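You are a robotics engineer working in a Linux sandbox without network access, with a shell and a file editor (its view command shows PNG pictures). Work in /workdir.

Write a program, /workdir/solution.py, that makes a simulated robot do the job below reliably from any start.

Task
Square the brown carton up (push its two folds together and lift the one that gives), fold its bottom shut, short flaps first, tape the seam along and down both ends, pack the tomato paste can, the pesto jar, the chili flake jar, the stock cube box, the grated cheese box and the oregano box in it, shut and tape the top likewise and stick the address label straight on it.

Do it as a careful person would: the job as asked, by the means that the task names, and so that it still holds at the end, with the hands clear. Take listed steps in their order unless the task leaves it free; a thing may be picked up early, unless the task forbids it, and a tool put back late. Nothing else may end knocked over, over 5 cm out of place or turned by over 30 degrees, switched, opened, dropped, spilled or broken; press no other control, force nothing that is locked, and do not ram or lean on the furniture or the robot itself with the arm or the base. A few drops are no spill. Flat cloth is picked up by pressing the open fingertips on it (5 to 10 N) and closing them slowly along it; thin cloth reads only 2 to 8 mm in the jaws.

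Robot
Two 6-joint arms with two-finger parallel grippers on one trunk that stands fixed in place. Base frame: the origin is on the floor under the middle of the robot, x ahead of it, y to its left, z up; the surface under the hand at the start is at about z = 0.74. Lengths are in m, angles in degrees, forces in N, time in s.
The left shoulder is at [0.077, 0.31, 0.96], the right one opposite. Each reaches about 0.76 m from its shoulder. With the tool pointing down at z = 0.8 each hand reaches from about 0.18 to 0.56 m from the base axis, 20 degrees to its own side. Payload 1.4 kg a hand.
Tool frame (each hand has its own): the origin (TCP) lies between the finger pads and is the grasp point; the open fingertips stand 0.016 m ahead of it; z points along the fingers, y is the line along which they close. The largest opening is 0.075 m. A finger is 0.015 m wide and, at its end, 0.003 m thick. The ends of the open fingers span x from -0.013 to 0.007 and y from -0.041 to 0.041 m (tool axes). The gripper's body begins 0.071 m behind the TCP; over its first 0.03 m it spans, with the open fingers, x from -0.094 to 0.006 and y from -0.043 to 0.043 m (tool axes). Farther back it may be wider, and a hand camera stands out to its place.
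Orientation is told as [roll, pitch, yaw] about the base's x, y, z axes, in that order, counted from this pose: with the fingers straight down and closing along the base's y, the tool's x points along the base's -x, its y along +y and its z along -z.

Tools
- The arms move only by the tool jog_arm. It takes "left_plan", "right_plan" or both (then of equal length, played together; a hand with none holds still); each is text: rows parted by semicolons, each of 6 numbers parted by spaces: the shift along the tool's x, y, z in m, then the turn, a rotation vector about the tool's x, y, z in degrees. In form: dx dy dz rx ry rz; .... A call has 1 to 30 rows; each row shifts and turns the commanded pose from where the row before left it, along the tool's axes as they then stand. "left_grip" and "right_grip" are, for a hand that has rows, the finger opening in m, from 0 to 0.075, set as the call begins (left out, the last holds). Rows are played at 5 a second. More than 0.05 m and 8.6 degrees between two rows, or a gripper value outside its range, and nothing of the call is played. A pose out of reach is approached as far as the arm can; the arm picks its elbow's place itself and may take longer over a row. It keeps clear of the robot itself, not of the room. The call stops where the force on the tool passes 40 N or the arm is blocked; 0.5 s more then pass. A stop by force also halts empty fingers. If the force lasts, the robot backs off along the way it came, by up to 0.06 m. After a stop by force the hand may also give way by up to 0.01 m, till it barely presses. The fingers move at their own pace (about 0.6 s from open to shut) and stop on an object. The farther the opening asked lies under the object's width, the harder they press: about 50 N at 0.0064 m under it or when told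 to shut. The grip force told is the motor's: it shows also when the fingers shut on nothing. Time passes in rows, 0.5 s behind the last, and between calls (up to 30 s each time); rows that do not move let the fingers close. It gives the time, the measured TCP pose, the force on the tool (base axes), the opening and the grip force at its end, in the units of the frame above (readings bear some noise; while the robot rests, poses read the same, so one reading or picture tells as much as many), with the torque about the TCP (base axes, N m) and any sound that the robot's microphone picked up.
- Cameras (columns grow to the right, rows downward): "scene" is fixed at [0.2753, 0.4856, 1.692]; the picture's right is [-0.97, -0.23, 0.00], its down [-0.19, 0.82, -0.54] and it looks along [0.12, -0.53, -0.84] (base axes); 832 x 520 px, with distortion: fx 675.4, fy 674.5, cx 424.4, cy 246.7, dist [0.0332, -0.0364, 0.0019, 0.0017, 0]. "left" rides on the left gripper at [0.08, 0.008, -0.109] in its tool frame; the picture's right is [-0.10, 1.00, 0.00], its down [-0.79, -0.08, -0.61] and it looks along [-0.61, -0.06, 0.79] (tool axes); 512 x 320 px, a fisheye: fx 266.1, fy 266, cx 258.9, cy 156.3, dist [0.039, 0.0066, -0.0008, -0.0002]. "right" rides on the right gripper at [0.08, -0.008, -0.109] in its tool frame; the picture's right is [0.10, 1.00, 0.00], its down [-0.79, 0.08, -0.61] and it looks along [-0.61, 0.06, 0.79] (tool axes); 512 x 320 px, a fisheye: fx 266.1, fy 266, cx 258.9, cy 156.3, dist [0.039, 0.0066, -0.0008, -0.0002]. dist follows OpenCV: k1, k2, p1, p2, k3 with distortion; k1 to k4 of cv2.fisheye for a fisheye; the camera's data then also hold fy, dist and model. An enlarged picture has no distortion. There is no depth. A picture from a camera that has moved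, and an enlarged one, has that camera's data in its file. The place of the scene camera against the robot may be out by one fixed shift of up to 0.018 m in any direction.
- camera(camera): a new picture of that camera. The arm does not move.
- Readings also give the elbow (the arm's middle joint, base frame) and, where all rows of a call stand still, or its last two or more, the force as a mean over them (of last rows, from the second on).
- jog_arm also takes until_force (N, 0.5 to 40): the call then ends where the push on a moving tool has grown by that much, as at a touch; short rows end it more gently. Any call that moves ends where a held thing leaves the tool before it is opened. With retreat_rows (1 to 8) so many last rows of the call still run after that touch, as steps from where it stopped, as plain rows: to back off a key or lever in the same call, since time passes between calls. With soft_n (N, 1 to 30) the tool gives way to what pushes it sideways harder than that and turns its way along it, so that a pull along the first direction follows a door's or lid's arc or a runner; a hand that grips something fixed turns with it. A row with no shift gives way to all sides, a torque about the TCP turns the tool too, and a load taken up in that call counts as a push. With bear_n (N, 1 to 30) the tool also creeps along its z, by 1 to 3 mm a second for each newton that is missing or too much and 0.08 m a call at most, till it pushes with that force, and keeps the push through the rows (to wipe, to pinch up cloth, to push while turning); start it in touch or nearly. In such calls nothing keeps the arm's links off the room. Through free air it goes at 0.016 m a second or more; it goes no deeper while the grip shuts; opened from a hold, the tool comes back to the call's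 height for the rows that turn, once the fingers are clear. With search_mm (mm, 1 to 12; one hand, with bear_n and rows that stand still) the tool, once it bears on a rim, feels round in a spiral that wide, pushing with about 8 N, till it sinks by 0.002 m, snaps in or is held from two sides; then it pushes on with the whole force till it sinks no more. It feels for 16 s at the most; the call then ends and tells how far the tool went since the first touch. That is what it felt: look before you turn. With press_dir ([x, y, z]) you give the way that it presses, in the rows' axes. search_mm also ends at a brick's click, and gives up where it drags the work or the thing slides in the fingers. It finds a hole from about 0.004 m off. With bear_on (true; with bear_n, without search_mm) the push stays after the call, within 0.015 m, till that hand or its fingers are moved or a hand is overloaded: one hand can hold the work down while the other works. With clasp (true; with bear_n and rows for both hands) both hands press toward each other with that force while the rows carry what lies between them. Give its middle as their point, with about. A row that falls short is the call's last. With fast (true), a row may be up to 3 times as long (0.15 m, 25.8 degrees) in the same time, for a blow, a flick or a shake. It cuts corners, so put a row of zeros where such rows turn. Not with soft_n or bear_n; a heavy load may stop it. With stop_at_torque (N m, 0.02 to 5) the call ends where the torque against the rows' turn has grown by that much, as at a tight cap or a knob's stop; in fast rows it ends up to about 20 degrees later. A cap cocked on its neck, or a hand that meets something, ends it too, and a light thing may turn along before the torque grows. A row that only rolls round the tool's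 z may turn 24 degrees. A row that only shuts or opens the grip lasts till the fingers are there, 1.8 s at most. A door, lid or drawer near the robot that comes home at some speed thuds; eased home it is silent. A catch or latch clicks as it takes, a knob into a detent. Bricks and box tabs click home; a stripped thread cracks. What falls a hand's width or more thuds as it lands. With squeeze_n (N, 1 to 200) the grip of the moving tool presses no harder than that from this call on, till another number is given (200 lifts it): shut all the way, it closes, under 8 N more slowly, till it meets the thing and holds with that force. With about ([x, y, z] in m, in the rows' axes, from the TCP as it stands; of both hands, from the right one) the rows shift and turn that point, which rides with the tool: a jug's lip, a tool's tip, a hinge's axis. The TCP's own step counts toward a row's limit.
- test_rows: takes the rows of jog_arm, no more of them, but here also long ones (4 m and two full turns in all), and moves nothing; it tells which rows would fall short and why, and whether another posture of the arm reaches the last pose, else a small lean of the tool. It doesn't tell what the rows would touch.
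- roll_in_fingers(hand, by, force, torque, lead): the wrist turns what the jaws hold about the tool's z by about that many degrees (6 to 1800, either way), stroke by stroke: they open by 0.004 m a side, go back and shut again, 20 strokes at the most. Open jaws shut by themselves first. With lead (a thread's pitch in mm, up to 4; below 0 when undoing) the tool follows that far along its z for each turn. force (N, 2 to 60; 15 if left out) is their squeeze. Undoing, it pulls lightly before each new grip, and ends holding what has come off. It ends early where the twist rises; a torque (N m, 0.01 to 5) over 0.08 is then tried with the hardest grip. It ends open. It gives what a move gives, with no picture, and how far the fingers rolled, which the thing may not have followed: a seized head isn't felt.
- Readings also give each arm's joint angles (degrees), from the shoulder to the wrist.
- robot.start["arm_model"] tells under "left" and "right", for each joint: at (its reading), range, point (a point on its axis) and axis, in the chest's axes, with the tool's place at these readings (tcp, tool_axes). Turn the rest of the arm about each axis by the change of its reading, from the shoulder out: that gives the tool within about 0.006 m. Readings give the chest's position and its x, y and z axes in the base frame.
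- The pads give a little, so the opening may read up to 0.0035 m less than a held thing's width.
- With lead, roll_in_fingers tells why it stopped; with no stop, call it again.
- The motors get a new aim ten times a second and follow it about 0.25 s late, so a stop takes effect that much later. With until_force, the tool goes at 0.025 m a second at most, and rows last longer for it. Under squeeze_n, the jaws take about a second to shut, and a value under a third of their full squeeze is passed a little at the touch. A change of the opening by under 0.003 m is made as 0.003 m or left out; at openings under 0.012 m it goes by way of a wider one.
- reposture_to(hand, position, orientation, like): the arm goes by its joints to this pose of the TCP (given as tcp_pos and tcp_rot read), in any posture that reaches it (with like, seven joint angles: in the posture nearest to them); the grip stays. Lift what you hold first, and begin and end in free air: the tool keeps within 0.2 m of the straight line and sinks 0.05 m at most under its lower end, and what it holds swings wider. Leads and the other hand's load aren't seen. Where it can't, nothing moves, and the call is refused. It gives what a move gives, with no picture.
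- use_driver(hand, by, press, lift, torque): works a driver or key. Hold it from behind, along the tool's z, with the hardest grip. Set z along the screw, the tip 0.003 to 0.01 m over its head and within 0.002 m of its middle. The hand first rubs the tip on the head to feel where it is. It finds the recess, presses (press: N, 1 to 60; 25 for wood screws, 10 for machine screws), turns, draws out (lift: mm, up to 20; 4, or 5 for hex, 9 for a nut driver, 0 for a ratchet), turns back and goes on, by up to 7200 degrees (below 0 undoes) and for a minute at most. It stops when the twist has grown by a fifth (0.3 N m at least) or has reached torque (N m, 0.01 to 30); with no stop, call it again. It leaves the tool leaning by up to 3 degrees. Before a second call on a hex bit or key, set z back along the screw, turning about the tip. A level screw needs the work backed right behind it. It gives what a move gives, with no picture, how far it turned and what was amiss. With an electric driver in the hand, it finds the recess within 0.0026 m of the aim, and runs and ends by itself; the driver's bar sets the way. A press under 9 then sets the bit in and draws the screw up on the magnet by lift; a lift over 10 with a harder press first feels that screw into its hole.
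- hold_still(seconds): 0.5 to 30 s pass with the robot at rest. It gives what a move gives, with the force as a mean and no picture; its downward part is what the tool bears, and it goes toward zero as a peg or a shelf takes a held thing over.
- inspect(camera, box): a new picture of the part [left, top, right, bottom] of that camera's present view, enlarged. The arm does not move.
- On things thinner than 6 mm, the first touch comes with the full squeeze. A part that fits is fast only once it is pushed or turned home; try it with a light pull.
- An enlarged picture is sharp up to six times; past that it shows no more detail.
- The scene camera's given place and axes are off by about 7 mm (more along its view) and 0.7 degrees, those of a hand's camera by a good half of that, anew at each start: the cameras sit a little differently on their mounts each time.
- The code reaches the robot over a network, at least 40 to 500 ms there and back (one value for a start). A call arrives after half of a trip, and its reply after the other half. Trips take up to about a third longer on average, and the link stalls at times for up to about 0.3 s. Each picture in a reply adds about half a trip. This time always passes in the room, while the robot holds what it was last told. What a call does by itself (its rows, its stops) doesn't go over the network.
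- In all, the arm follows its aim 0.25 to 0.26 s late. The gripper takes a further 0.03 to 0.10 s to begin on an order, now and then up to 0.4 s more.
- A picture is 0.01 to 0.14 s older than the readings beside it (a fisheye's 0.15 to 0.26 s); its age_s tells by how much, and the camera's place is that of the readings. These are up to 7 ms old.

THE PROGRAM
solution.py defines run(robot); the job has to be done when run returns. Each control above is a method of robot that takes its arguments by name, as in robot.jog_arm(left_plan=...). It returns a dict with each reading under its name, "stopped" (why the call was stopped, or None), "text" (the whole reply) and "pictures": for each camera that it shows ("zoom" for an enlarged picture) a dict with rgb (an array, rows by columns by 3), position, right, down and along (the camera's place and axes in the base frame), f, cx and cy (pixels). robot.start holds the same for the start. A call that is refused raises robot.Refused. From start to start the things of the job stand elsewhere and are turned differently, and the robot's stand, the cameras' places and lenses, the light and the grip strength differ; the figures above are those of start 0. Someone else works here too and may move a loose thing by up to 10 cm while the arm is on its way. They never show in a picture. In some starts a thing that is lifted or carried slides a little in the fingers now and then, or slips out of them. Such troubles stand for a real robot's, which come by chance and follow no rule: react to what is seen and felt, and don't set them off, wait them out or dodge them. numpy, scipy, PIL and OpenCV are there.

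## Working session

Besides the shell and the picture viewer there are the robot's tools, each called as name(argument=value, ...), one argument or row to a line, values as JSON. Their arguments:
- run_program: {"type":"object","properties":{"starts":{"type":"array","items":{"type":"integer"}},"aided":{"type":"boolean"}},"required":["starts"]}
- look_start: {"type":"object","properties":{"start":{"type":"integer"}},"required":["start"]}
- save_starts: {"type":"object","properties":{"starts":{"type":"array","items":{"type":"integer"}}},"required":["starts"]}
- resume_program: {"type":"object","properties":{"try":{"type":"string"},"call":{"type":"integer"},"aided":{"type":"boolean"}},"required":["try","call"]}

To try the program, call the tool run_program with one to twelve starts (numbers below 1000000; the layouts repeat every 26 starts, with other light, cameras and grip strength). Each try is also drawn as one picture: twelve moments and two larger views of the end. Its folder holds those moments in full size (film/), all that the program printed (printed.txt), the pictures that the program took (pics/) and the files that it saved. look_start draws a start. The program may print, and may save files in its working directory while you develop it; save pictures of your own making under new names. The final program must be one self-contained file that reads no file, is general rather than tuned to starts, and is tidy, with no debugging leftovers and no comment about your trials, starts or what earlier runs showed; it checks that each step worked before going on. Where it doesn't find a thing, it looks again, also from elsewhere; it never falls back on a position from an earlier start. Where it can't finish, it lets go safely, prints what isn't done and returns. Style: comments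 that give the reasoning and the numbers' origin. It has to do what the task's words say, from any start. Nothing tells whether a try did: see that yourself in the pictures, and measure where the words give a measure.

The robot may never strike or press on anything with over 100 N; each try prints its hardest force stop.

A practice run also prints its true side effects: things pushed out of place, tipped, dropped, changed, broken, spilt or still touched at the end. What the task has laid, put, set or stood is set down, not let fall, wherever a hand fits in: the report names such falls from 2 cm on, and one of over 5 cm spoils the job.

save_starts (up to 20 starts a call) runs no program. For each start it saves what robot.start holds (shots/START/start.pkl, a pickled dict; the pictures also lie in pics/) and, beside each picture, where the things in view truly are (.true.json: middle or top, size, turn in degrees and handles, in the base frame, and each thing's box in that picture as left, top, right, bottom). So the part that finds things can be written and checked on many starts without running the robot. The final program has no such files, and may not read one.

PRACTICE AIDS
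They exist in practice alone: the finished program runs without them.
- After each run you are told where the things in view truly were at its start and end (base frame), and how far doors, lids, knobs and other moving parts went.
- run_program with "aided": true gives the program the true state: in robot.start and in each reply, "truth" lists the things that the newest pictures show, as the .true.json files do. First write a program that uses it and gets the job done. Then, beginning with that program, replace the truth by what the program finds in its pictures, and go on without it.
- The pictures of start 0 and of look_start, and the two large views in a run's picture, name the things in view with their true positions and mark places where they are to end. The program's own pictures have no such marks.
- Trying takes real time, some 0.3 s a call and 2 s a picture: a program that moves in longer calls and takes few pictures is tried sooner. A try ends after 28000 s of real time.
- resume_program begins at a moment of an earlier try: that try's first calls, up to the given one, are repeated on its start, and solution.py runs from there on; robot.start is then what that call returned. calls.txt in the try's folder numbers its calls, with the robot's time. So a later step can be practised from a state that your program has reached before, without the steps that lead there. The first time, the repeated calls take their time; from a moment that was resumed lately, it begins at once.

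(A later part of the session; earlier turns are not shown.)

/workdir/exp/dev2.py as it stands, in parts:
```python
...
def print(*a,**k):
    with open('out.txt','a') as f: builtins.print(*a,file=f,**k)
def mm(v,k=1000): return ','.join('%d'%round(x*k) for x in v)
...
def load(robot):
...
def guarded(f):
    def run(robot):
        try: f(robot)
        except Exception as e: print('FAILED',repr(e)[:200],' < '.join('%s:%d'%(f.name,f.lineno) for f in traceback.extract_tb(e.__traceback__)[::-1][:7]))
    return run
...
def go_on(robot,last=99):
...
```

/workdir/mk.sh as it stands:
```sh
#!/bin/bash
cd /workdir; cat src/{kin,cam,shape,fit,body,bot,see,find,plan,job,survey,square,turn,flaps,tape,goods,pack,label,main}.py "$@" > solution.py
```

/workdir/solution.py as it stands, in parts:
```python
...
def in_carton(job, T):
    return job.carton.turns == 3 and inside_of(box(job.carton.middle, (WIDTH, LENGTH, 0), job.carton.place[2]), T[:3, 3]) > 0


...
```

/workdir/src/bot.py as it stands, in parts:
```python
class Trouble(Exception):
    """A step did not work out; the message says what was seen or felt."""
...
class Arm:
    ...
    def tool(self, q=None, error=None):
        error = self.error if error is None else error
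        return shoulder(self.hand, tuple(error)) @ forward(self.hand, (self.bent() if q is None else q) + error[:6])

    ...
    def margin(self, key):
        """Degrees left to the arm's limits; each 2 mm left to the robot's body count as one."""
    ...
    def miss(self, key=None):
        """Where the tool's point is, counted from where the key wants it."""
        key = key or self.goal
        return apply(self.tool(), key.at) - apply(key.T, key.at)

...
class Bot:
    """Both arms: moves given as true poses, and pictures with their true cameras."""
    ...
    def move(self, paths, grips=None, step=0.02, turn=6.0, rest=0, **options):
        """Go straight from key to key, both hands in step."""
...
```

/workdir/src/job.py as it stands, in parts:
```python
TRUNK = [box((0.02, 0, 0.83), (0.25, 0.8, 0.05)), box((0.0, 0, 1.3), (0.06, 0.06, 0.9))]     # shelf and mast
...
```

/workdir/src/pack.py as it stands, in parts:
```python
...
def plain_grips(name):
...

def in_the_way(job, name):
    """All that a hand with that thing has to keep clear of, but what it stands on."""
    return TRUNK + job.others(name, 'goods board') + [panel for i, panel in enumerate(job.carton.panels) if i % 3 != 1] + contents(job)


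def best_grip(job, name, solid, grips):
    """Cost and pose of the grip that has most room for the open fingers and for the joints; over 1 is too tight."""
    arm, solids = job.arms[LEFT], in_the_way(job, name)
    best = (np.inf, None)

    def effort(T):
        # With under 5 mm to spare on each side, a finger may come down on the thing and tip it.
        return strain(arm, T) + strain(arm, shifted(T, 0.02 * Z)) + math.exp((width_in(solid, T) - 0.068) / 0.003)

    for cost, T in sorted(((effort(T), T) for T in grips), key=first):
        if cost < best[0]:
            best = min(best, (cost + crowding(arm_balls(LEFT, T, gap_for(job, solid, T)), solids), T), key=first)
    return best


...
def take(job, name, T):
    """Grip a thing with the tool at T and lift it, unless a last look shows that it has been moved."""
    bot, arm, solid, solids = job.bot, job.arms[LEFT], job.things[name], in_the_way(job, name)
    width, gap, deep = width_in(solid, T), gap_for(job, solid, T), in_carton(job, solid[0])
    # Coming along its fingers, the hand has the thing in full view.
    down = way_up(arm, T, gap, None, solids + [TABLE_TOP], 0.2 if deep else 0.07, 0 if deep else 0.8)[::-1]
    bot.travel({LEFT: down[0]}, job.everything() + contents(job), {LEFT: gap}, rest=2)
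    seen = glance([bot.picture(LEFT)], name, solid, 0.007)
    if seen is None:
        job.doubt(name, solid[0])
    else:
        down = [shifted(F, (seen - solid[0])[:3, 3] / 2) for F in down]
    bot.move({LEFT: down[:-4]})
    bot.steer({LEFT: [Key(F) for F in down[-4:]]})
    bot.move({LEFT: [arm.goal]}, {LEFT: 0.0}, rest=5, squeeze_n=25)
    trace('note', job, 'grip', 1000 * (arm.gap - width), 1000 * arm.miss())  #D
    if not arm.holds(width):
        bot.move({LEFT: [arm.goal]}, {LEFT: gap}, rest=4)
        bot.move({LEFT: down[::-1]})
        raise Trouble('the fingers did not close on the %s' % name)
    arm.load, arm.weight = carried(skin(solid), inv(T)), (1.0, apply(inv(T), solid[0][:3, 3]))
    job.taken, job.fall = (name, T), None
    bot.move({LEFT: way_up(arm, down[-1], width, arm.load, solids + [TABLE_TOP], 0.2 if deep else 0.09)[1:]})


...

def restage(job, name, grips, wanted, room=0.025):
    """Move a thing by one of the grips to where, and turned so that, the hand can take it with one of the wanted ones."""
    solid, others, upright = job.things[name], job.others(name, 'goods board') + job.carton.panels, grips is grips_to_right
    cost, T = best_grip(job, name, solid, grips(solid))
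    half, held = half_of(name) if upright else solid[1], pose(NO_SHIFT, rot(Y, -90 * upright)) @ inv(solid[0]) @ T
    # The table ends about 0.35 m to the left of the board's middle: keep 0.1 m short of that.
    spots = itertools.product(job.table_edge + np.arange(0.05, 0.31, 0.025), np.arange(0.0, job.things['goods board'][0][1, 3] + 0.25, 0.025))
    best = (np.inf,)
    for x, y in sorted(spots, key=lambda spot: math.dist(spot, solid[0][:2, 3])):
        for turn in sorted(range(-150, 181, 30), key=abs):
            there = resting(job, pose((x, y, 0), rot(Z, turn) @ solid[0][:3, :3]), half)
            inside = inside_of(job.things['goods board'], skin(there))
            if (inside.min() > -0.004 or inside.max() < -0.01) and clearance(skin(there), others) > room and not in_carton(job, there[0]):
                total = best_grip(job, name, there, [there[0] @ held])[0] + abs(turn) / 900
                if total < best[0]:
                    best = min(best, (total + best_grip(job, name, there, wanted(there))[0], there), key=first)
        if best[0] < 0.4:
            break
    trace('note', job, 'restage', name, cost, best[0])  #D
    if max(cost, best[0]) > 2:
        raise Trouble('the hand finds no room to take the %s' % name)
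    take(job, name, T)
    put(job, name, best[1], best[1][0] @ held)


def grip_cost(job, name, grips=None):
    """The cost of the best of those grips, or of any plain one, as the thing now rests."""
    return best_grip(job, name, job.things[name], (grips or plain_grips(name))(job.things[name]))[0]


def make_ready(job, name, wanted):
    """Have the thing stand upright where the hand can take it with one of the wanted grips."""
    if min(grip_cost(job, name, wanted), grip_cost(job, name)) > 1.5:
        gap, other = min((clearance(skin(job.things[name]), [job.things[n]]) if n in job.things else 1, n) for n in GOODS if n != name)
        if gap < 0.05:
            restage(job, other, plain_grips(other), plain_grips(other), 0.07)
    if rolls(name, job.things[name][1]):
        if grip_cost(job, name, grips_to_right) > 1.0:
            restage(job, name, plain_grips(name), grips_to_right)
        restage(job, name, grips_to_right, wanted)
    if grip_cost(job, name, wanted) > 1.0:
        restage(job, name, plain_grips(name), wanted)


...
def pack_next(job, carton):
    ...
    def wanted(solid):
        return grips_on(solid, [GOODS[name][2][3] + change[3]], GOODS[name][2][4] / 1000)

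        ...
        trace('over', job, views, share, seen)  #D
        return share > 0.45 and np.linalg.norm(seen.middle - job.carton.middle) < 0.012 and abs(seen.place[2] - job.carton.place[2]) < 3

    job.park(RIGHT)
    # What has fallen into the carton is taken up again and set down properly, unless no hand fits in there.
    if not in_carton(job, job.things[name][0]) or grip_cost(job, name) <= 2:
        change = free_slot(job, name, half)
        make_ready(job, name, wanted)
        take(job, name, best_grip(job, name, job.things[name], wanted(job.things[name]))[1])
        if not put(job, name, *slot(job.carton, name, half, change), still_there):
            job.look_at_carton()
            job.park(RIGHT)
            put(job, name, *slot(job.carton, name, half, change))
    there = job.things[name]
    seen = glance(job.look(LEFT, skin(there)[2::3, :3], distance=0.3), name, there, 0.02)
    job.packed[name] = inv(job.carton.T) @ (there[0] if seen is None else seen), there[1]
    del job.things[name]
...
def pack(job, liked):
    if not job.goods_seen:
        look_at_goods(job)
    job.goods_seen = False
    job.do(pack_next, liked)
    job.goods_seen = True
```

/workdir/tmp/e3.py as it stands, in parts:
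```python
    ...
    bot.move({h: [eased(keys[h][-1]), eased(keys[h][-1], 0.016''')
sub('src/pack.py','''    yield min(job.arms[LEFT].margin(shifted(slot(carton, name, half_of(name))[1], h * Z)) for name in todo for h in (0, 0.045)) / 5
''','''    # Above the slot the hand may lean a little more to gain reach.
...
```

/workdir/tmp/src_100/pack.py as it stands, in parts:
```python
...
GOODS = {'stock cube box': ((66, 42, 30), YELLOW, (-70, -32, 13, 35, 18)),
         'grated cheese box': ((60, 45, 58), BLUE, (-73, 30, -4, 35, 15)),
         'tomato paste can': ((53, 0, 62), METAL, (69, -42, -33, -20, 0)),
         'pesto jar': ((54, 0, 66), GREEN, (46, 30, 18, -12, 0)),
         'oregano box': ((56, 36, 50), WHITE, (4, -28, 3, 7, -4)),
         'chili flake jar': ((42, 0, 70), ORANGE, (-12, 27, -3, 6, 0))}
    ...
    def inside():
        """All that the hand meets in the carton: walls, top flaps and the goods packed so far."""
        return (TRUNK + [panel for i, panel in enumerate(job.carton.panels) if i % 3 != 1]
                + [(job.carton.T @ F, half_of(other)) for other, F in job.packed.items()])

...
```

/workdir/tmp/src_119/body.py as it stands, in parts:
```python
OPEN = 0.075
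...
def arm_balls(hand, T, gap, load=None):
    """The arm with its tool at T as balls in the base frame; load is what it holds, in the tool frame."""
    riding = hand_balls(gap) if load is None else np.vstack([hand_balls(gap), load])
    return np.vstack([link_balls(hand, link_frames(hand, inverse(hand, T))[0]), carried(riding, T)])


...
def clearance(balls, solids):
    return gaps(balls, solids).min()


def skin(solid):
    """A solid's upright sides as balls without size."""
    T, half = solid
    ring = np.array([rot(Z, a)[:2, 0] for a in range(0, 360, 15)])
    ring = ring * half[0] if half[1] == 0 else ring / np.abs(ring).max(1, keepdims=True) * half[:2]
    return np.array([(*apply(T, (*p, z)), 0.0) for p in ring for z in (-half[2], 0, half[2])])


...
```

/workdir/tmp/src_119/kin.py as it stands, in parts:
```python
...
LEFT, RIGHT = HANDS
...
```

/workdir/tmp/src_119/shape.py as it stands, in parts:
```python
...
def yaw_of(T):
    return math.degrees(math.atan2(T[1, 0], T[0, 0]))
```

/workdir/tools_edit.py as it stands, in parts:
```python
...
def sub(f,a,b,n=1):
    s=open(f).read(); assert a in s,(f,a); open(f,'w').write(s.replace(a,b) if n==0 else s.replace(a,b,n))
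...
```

View /workdir/tmp/m.png

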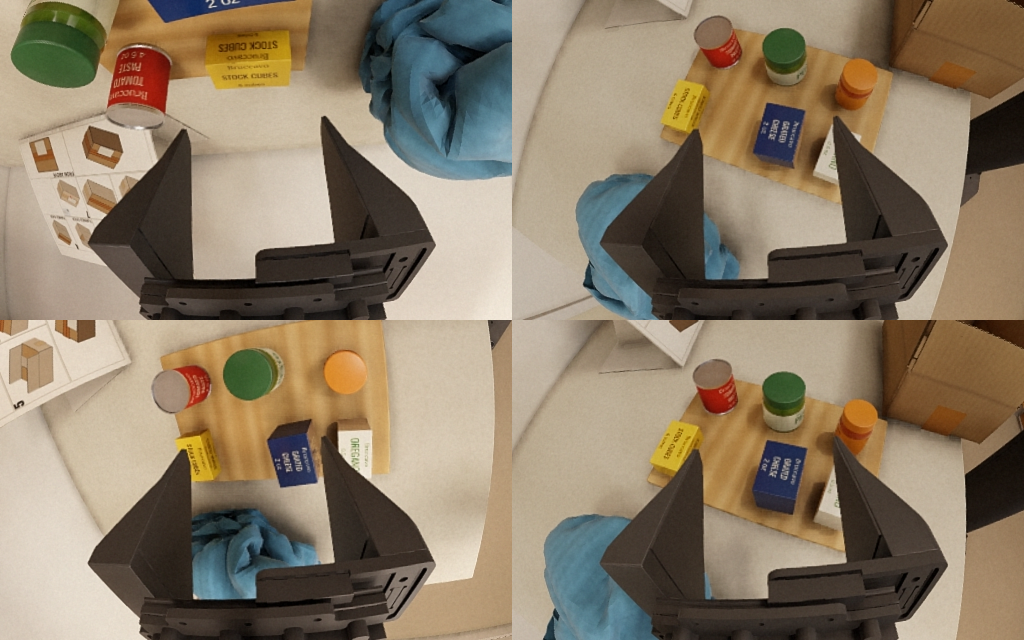

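```bash
cd /workdir && grep "== 8" runs/119_start132/out.txt; cat > exp/t3.py <<'E'
def run(robot):
    play=Bot.play
    def watched(self,aims,grips=None,**o):
        play(self,aims,grips,**o)
        if self.n>392: raise KeyError
        N=self.now
        print(self.n,mm(self.arms[LEFT].tool()[:3,3]),mm(self.arms[LEFT].miss()),'%.0f'%(1000*self.arms[LEFT].gap),*['%s %s %.0f'%(n[:3],mm(N[n]['centre']),N[n].get('yaw',0)) for n in ('stock cube box','grated cheese box') if n in N])
    Bot.play=watched
    t0=take
    def take2(job,name,T):
        B=arm_balls(LEFT,T,OPEN)
        print('T',mm(T[:3,3]),'z',mm(T[:3,2],100),'y',mm(T[:3,1],100),'x',mm(T[:3,0],100),'margin %.0f'%job.arms[LEFT].margin(T),[(n[:4],int(1000*clearance(B,[s]))) for n,s in job.things.items() if clearance(B,[s])<0.02],'at',mm(job.things[name][0][:3,3]),'%.0f'%yaw_of(job.things[name][0]))
        t0(job,name,T)
    globals()['take']=take2
    go_on(robot,9)
run=guarded(run)
E
./mk.sh exp/dev2.py exp/t3.py; python3 -c "
import json;print([t for t in json.load(open('/workdir/shots/2/pics/000_scene.true.json'))['things'] if 'stock' in t['name']])"
```

```text
== 8 stand it on its bottom: call 373 t 751 cpu 61
[{'name': 'stock cube box', 'centre': [0.69, 0.215, 0.764], 'size': [0.066, 0.042, 0.03], 'yaw': 83.0, 'tilt': 0, 'foot_top_z': [0.749, 0.779], 'box': [235, 247, 276, 284]}]
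```

resume_program(
  try="119_start132",
  call=373,
  aided=true,
)

```text
start 132: the program ran to its end; ended at 795 s after 20 calls; force stops 1, the hardest at 41 N; side effects: none; picture: runs/123_start132/film.png
truly, at the start (base frame, m): brown carton middle [0.483, -0.138, 0.742], turned -103.0 degrees; tomato paste can middle [0.68, 0.115, 0.78], turned 79.0 degrees; brown carton inside top [0.439, -0.129, 0.828], turned -103.0 degrees; pesto jar middle [0.583, 0.125, 0.782], turned 84.0 degrees; chili flake jar middle [0.485, 0.134, 0.784], turned 89.0 degrees; stock cube box middle [0.69, 0.215, 0.764], turned 83.0 degrees; grated cheese box middle [0.592, 0.224, 0.778], turned 88.0 degrees; oregano box middle [0.495, 0.234, 0.774], turned 82.0 degrees; address label middle [0.614, -0.492, 0.815], turned -85.0 degrees; brown carton back bottom flap middle [0.354, -0.284, 0.752], turned to 0.0 degrees (shut 90.0, open 0.0); brown carton front bottom flap middle [0.391, -0.118, 0.742], turned to 0.0 degrees (shut 90.0, open 0.0); brown carton left bottom flap middle [0.403, -0.084, 0.749], turned to 0.0 degrees (shut 90.0, open 0.0); brown carton right bottom flap middle [0.35, -0.319, 0.745], turned to -0.0 degrees (shut 90.0, open 0.0); brown carton back wall middle [0.446, -0.304, 0.752], turned to 178.0 degrees (shut 90.0, open 0.0); brown carton left wall middle [0.491, -0.104, 0.749], turned to 2.0 degrees (shut 90.0, open 0.0); brown carton right wall middle [0.438, -0.339, 0.745], turned to 2.0 degrees (shut 90.0, open 0.0)
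truly, at the end (base frame, m): brown carton middle [0.44, -0.043, 0.792], turned -90.0 degrees; tomato paste can middle [0.681, 0.115, 0.78], turned 79.0 degrees; pesto jar middle [0.583, 0.125, 0.782], turned 84.0 degrees; chili flake jar middle [0.49, 0.144, 0.784], turned 88.0 degrees; stock cube box middle [0.704, 0.21, 0.764], turned 88.0 degrees; grated cheese box middle [0.563, 0.227, 0.778], turned 90.0 degrees; oregano box middle [0.495, 0.234, 0.774], turned 82.0 degrees; address label middle [0.614, -0.492, 0.815], turned -85.0 degrees; goods board middle [0.588, 0.174, 0.744], turned 84.0 degrees; blue t-shirt middle [0.697, 0.405, 0.784], its own corners (two of the hem, then the upper outer ends) [[0.809, 0.408, 0.743], [0.695, 0.405, 0.741], [0.797, 0.476, 0.741], [0.773, 0.345, 0.741]], the middle of its top edge [0.574, 0.436, 0.743], 12% lying open; brown carton left top flap middle [0.353, 0.079, 0.883], turned to 0.7 degrees (shut 90.0, open 0.0); brown carton right top flap middle [0.353, -0.166, 0.883], turned to -1.3 degrees (shut 90.0, open 0.0); brown carton left wall middle [0.353, 0.079, 0.793], turned to 90.1 degrees (shut 90.0, open 0.0); red tape gun middle [0.418, -0.549, 0.778], turned 95.0 degrees; brown carton front top flap middle [0.44, -0.043, 0.886], turned to 0.4 degrees (shut 90.0, open 0.0); brown carton left bottom flap middle [0.353, 0.036, 0.746], turned to 89.8 degrees (shut 90.0, open 0.0)
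truly, parts that move: brown carton back bottom flap turns from 90 (shut) to 0 (open) degrees: 0 at the start, -0.6 to 90.3 on the way, 90.1 at the end; brown carton front bottom flap turns from 90 (shut) to 0 (open) degrees: 0 at the start, -1.1 to 90.3 on the way, 90.1 at the end; brown carton left bottom flap turns from 90 (shut) to 0 (open) degrees: 0 at the start, -1.2 to 147 on the way, 89.8 at the end; brown carton right bottom flap turns from 90 (shut) to 0 (open) degrees: -0 at the start, -0 to 148.3 on the way, 89.8 at the end; brown carton back wall turns from 90 (shut) to 0 (open) degrees: 178 at the start, 45 to 178 on the way, 89.9 at the end; brown carton left wall turns from 90 (shut) to 0 (open) degrees: 2 at the start, 2 to 135 on the way, 90.1 at the end; brown carton right wall turns from 90 (shut) to 0 (open) degrees: 2 at the start, 2 to 135 on the way, 90.1 at the end; brown carton right top flap turns from 90 (shut) to 0 (open) degrees: -0 at the start, -1.9 to -0 on the way, -1.3 at the end
```

```bash
cd /workdir && head -30 runs/123_start132/out.txt | cut -c1-250
```

```text
resume 119_start132/ck_751.10_0.3521.pkl 0.40
374 536,294,917 -1,1,0 75 sto 690,215,764 83 gra 592,224,778 88
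376 526,176,963 -2,-1,-2 75 sto 690,215,764 83 gra 592,224,778 88
378 559,291,938 -2,-1,0 75 sto 690,215,764 83 gra 592,224,778 88
[chili 58 e2,1][grated 66 e1,1][pesto 66 e-1,1][stock 56 e0,2][tomato 48 e-3,5][oregano 74 e1,0]379 pack_next (0.352,-0.0427,0.109) 2
380 559,291,937 -2,-1,0 75 sto 690,215,764 83 gra 592,224,778 88
380 slot 0.747
380 restage stock cube box 1.31 0.515
T 686,218,774 z 70,-11,-71 y 15,99,0 x -70,11,-71 margin 33 [('grat', 2), ('stoc', 4), ('toma', 18), ('oreg', 15), ('good', 9)] at 690,217,764 81
381 631,228,856 0,-1,2 75 sto 690,215,764 83 gra 562,227,778 90
   BUMP 380 rated cheese box 30 take<take2<restage<make_ready
[glance 57 57 d-2,-2]383 630,227,856 1,-1,2 75 sto 690,215,764 83 gra 562,227,778 90
384 644,226,834 0,-1,0 75 sto 690,215,764 83 gra 562,227,778 90
385 659,225,815 2,0,1 75 sto 690,215,764 83 gra 562,227,778 90
386 667,223,794 -1,0,1 75 sto 690,215,764 83 gra 562,227,778 90
387 686,217,794 1,0,21 75 sto 707,210,764 88 gra 563,227,777 90
388 686,217,793 1,1,20 0 sto 707,210,764 88 gra 563,227,777 90
388 grip -66 (1.08,0.652,20.2)
389 686,217,793 1,1,20 75 sto 707,210,764 88 gra 563,227,777 90
390 629,229,852 -1,0,-2 75 sto 704,210,764 88 gra 563,227,778 90
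Backing off: the fingers did not close on the stock cube box
391 629,229,852 -1,1,-2 75 sto 704,210,764 88 gra 563,227,778 90
392 624,229,866 0,0,-2 75 sto 704,210,764 88 gra 563,227,778 90
FAILED KeyError() watched:3174 < follow:808 < move:827 < withdraw:1486 < one_try:2991 < tried:2980 < accomplish:3002
```

```bash
cd /workdir && export PYTHONPATH=$PYTHONPATH:/workdir && cat > tmp/e4.py <<'E'
from tools_edit import *
sub('src/pack.py','''def in_the_way(job, name):
    """All that a hand with that thing has to keep clear of, but what it stands on."""
    return TRUNK + job.others(name, 'goods board')''','''def in_the_way(job, *but):
    """All that a hand has to keep clear of, but the things named and what they stand on."""
    return TRUNK + job.others(*but, 'goods board')''')
sub('src/pack.py','''def best_grip(job, name, solid, grips):
    """Cost and pose of the grip that has most room for the open fingers and for the joints; over 1 is too tight."""
    arm, solids = job.arms[LEFT], in_the_way(job, name)
    best = (np.inf, None)
''','''def best_grip(job, solid, grips, *but):
    """Cost and pose of the grip that has most room for the open fingers and for the joints; over 1 is too tight."""
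    arm, solids, best = job.arms[LEFT], in_the_way(job, *but), (np.inf, None)
''')
sub('src/pack.py','''def restage(job, name, grips, wanted, room=0.025):
    """Move a thing by one of the grips to where, and turned so that, the hand can take it with one of the wanted ones."""
''','''def restage(job, name, grips, wanted, spared=None):
    """Move a thing by one of the grips to where, and turned so that, the hand can take it with one of the wanted ones.

    It is kept out of the way of the hand's balls that are to be `spared`.
    """
''')
sub('src/pack.py','''    cost, T = best_grip(job, name, solid, grips(solid))''','''    cost, T = best_grip(job, solid, grips(solid), name)''')
sub('src/pack.py','''            if (inside.min() > -0.004 or inside.max() < -0.01) and clearance(skin(there), others) > room and not in_carton(job, there[0]):
                total = best_grip(job, name, there, [there[0] @ held])[0] + abs(turn) / 900
                if total < best[0]:
                    best = min(best, (total + best_grip(job, name, there, wanted(there))[0], there), key=first)
''','''            room = min(clearance(skin(there), others), 1 if spared is None else clearance(spared, [there]))
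            if (inside.min() > -0.004 or inside.max() < -0.01) and room > 0.025 and not in_carton(job, there[0]):
                total = best_grip(job, there, [there[0] @ held], name)[0] + abs(turn) / 900
                if total < best[0]:
                    best = min(best, (total + best_grip(job, there, wanted(there), name)[0], there), key=first)
''')
sub('src/pack.py','''    return best_grip(job, name, job.things[name], (grips or plain_grips(name))(job.things[name]))[0]
''','''    return best_grip(job, job.things[name], (grips or plain_grips(name))(job.things[name]), name)[0]


def make_room(job, name, wanted):
    """Move the other goods that are most in the hand's way, two at most, if that makes the grip much easier."""
    solid, others = job.things[name], [other for other in GOODS if other != name and other in job.things]
    grips = wanted(solid) + plain_grips(name)(solid)
    cost = best_grip(job, solid, grips, name)[0]
    for count in (1, 2) * bool(cost > 1.1):
        ways = [(*best_grip(job, solid, grips, name, *some), some) for some in itertools.combinations(others, count)]
        eased_cost, T, some = min(ways, key=first, default=(cost, None, ()))
        if eased_cost < min(cost - 0.4, 1.8):
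            for other in sorted(some, key=lambda other: grip_cost(job, other)):
                restage(job, other, plain_grips(other), plain_grips(other), arm_balls(LEFT, T, OPEN))
            return
''')
sub('src/pack.py','''    if min(grip_cost(job, name, wanted), grip_cost(job, name)) > 1.5:
        gap, other = min((clearance(skin(job.things[name]), [job.things[n]]) if n in job.things else 1, n) for n in GOODS if n != name)
        if gap < 0.05:
            restage(job, other, plain_grips(other), plain_grips(other), 0.07)
''','''    make_room(job, name, wanted)
''')
sub('src/pack.py','''best_grip(job, name, job.things[name], wanted(job.things[name]))[1])''','''best_grip(job, job.things[name], wanted(job.things[name]), name)[1])''')
sub('src/pack.py','''    bot.move({LEFT: [arm.goal]}, {LEFT: 0.0}, rest=5, squeeze_n=25)
''','''    if arm.miss()[2] > 0.008:
        bot.move({LEFT: down[::-1]})
        raise Trouble('the hand has come down on something beside the %s' % name)
    bot.move({LEFT: [arm.goal]}, {LEFT: 0.0}, rest=5, squeeze_n=25)
''')
E
python3 tmp/e4.py; grep -n "best_grip(job, name" src/*.py; grep -h " grip " runs/1[01][0-9]_*/out.txt | sed 's/.* grip //' | tr -d '(),' | sed 's/  */ /g' | head -0; grep -ho " grip .*" runs/1[01][0-9]_*/out.txt | sed 's/[(),]/ /g' | awk '{b=int($5); c[b]++} END{for(k in c) printf "%s:%s ",k,c[k]}'; cat tmp/q5.py; ./par2.sh tmp/q5.py | cut -c1-200
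```

```text
0:130 5:2 -6:5 4:2 -4:8 19:1 -1:54 3:13 -3:9 -7:2 -2:22 6:1 -5:3 2:19 1:48 exec(open('/workdir/dry.py').read())
def trace(what,job,*a):
    if what=='note' and a[0]=='restage': print('RS',a[1][:4],'%.1f %.1f;'%a[2:])
_take=take
def take(job,name,T):
    w=width_in(job.things[name],T)
    if w>0.058: print('WIDE',name[:4],'%.0f'%(1000*w))
    _take(job,name,T)
def go(job):
    job.things.pop('clutter',None); job.carton=Carton((job.table_edge+0.07,0.05,0),3,90.0,{(w,BOTTOM):90.0 for w in WALLS})
    job.carton=next(job.places([(job.table_edge+0.06,0.05,0)])); through(job,9,14)
dry(go)
0 RS oreg 0.0 0.2; 14s
1 RS oreg 0.0 0.2; RS chil 0.0 0.0; 15s
2 RS grat 0.1 0.1; WIDE grat 60 RS stoc 0.6 0.5; WIDE stoc 66 RS toma 0.2 0.4; 20s
3 RS stoc 0.0 0.0; RS oreg 0.0 0.0; RS chil 0.0 0.3; 17s
4 RS stoc 0.6 0.5; WIDE stoc 66 18s
5 RS oreg 0.0 0.1; 15s
6 11s
7 13s
8 RS stoc 0.7 0.5; WIDE stoc 66 RS toma 0.0 0.2; 18s
9 11s
10 11s
11 RS oreg 0.0 0.2; RS chil 0.0 0.0; 14s
12 11s
13 12s
14 RS stoc 0.4 0.1; 13s
15 RS oreg 0.0 0.1; RS chil 0.0 0.1; 12s
16 RS oreg 0.0 0.1; 12s
17 RS oreg 0.0 0.3; RS chil 0.0 0.1; 14s
18 11s
19 RS oreg 0.0 0.1; RS chil 0.0 0.1; 14s
20 RS oreg 0.0 0.1; 12s
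21 11s
22 RS oreg 0.0 0.1; RS chil 0.0 0.1; 14s
24 10s
```

```bash
cd /workdir && sed -i 's/if arm.miss()\[2\] > 0.008:/if arm.miss()[2] > 0.009:/' src/pack.py && ./mk.sh exp/dev2.py exp/t2.py && cat an.py && rm -rf tmp/src_124 && cp -r src tmp/src_124
```

```text
#!/usr/bin/env python3
# anomalies of the newest run (or the one named), one block a start
import sys,glob,re,os
runs=sorted(glob.glob('/workdir/runs/*'),key=lambda f:int(os.path.basename(f).split('_')[0]))
tag=sys.argv[1] if len(sys.argv)>1 and sys.argv[1]!='-' else os.path.basename(runs[-1]).split('_')[0]
limit=int(sys.argv[2]) if len(sys.argv)>2 else 7
for d in sorted((r for r in runs if os.path.basename(r).startswith(tag)),key=lambda f:int(f.split('start')[1])):
    if not os.path.exists(d+'/out.txt'): print(d,'no log'); continue
    st=0; out=[]; end=''; n='0'; looks=0; skew=''; t=''
    for l in open(d+'/out.txt',errors='replace'):
        l=l.strip(); m=re.search(r'== (\d+) .*call (\d+) t (\d+)',l)
        k=re.search(r'(?:^|[\]>])(\d+) \w',l); n=k.group(1) if k else n
        for s in re.findall(r'<(\d+ (?!snap)[^>]*)>',l): out.append('s%d <%s>'%(st,s))
        l=re.sub(r'\[[^\]]*\]|<[^>]*>','',l)
        if m: st=int(m.group(1))+1; n=m.group(2); t=m.group(3)
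        if 'label seen' in l: skew='skew '+l.split()[-1]
        if 'TRUE' in l: out.append('s%d '%st+l.replace('90,90,90,90','T'))
        elif re.search('Backing off|FAILED|GAVE|  ! ',l): out.append('s%d @%s '%(st,n)+l.replace('Backing off: ','').replace('the ','')[:230 if 'FAILED' in l else 80])
        if l.endswith('END'): end='END'
    s=int(d.split('start')[1]); print('#%d L%d %s t%s %s'%(s,s%26,end or 'stopped s%d'%st,t,skew))
    seen=[]
    for o in out:
        key=re.sub(r'[-\d.]+','',o[3:])+o[:3]
        if seen and seen[-1][0]==key: seen[-1][2]+=1
        else: seen.append([key,o,1])
    for _,o,c in seen[:limit]: print('  ',o[:240],'x%d'%c if c>1 else '')
    if len(seen)>limit: print('   ...',len(seen)-limit,'more; last:',seen[-1][1][:160])
```

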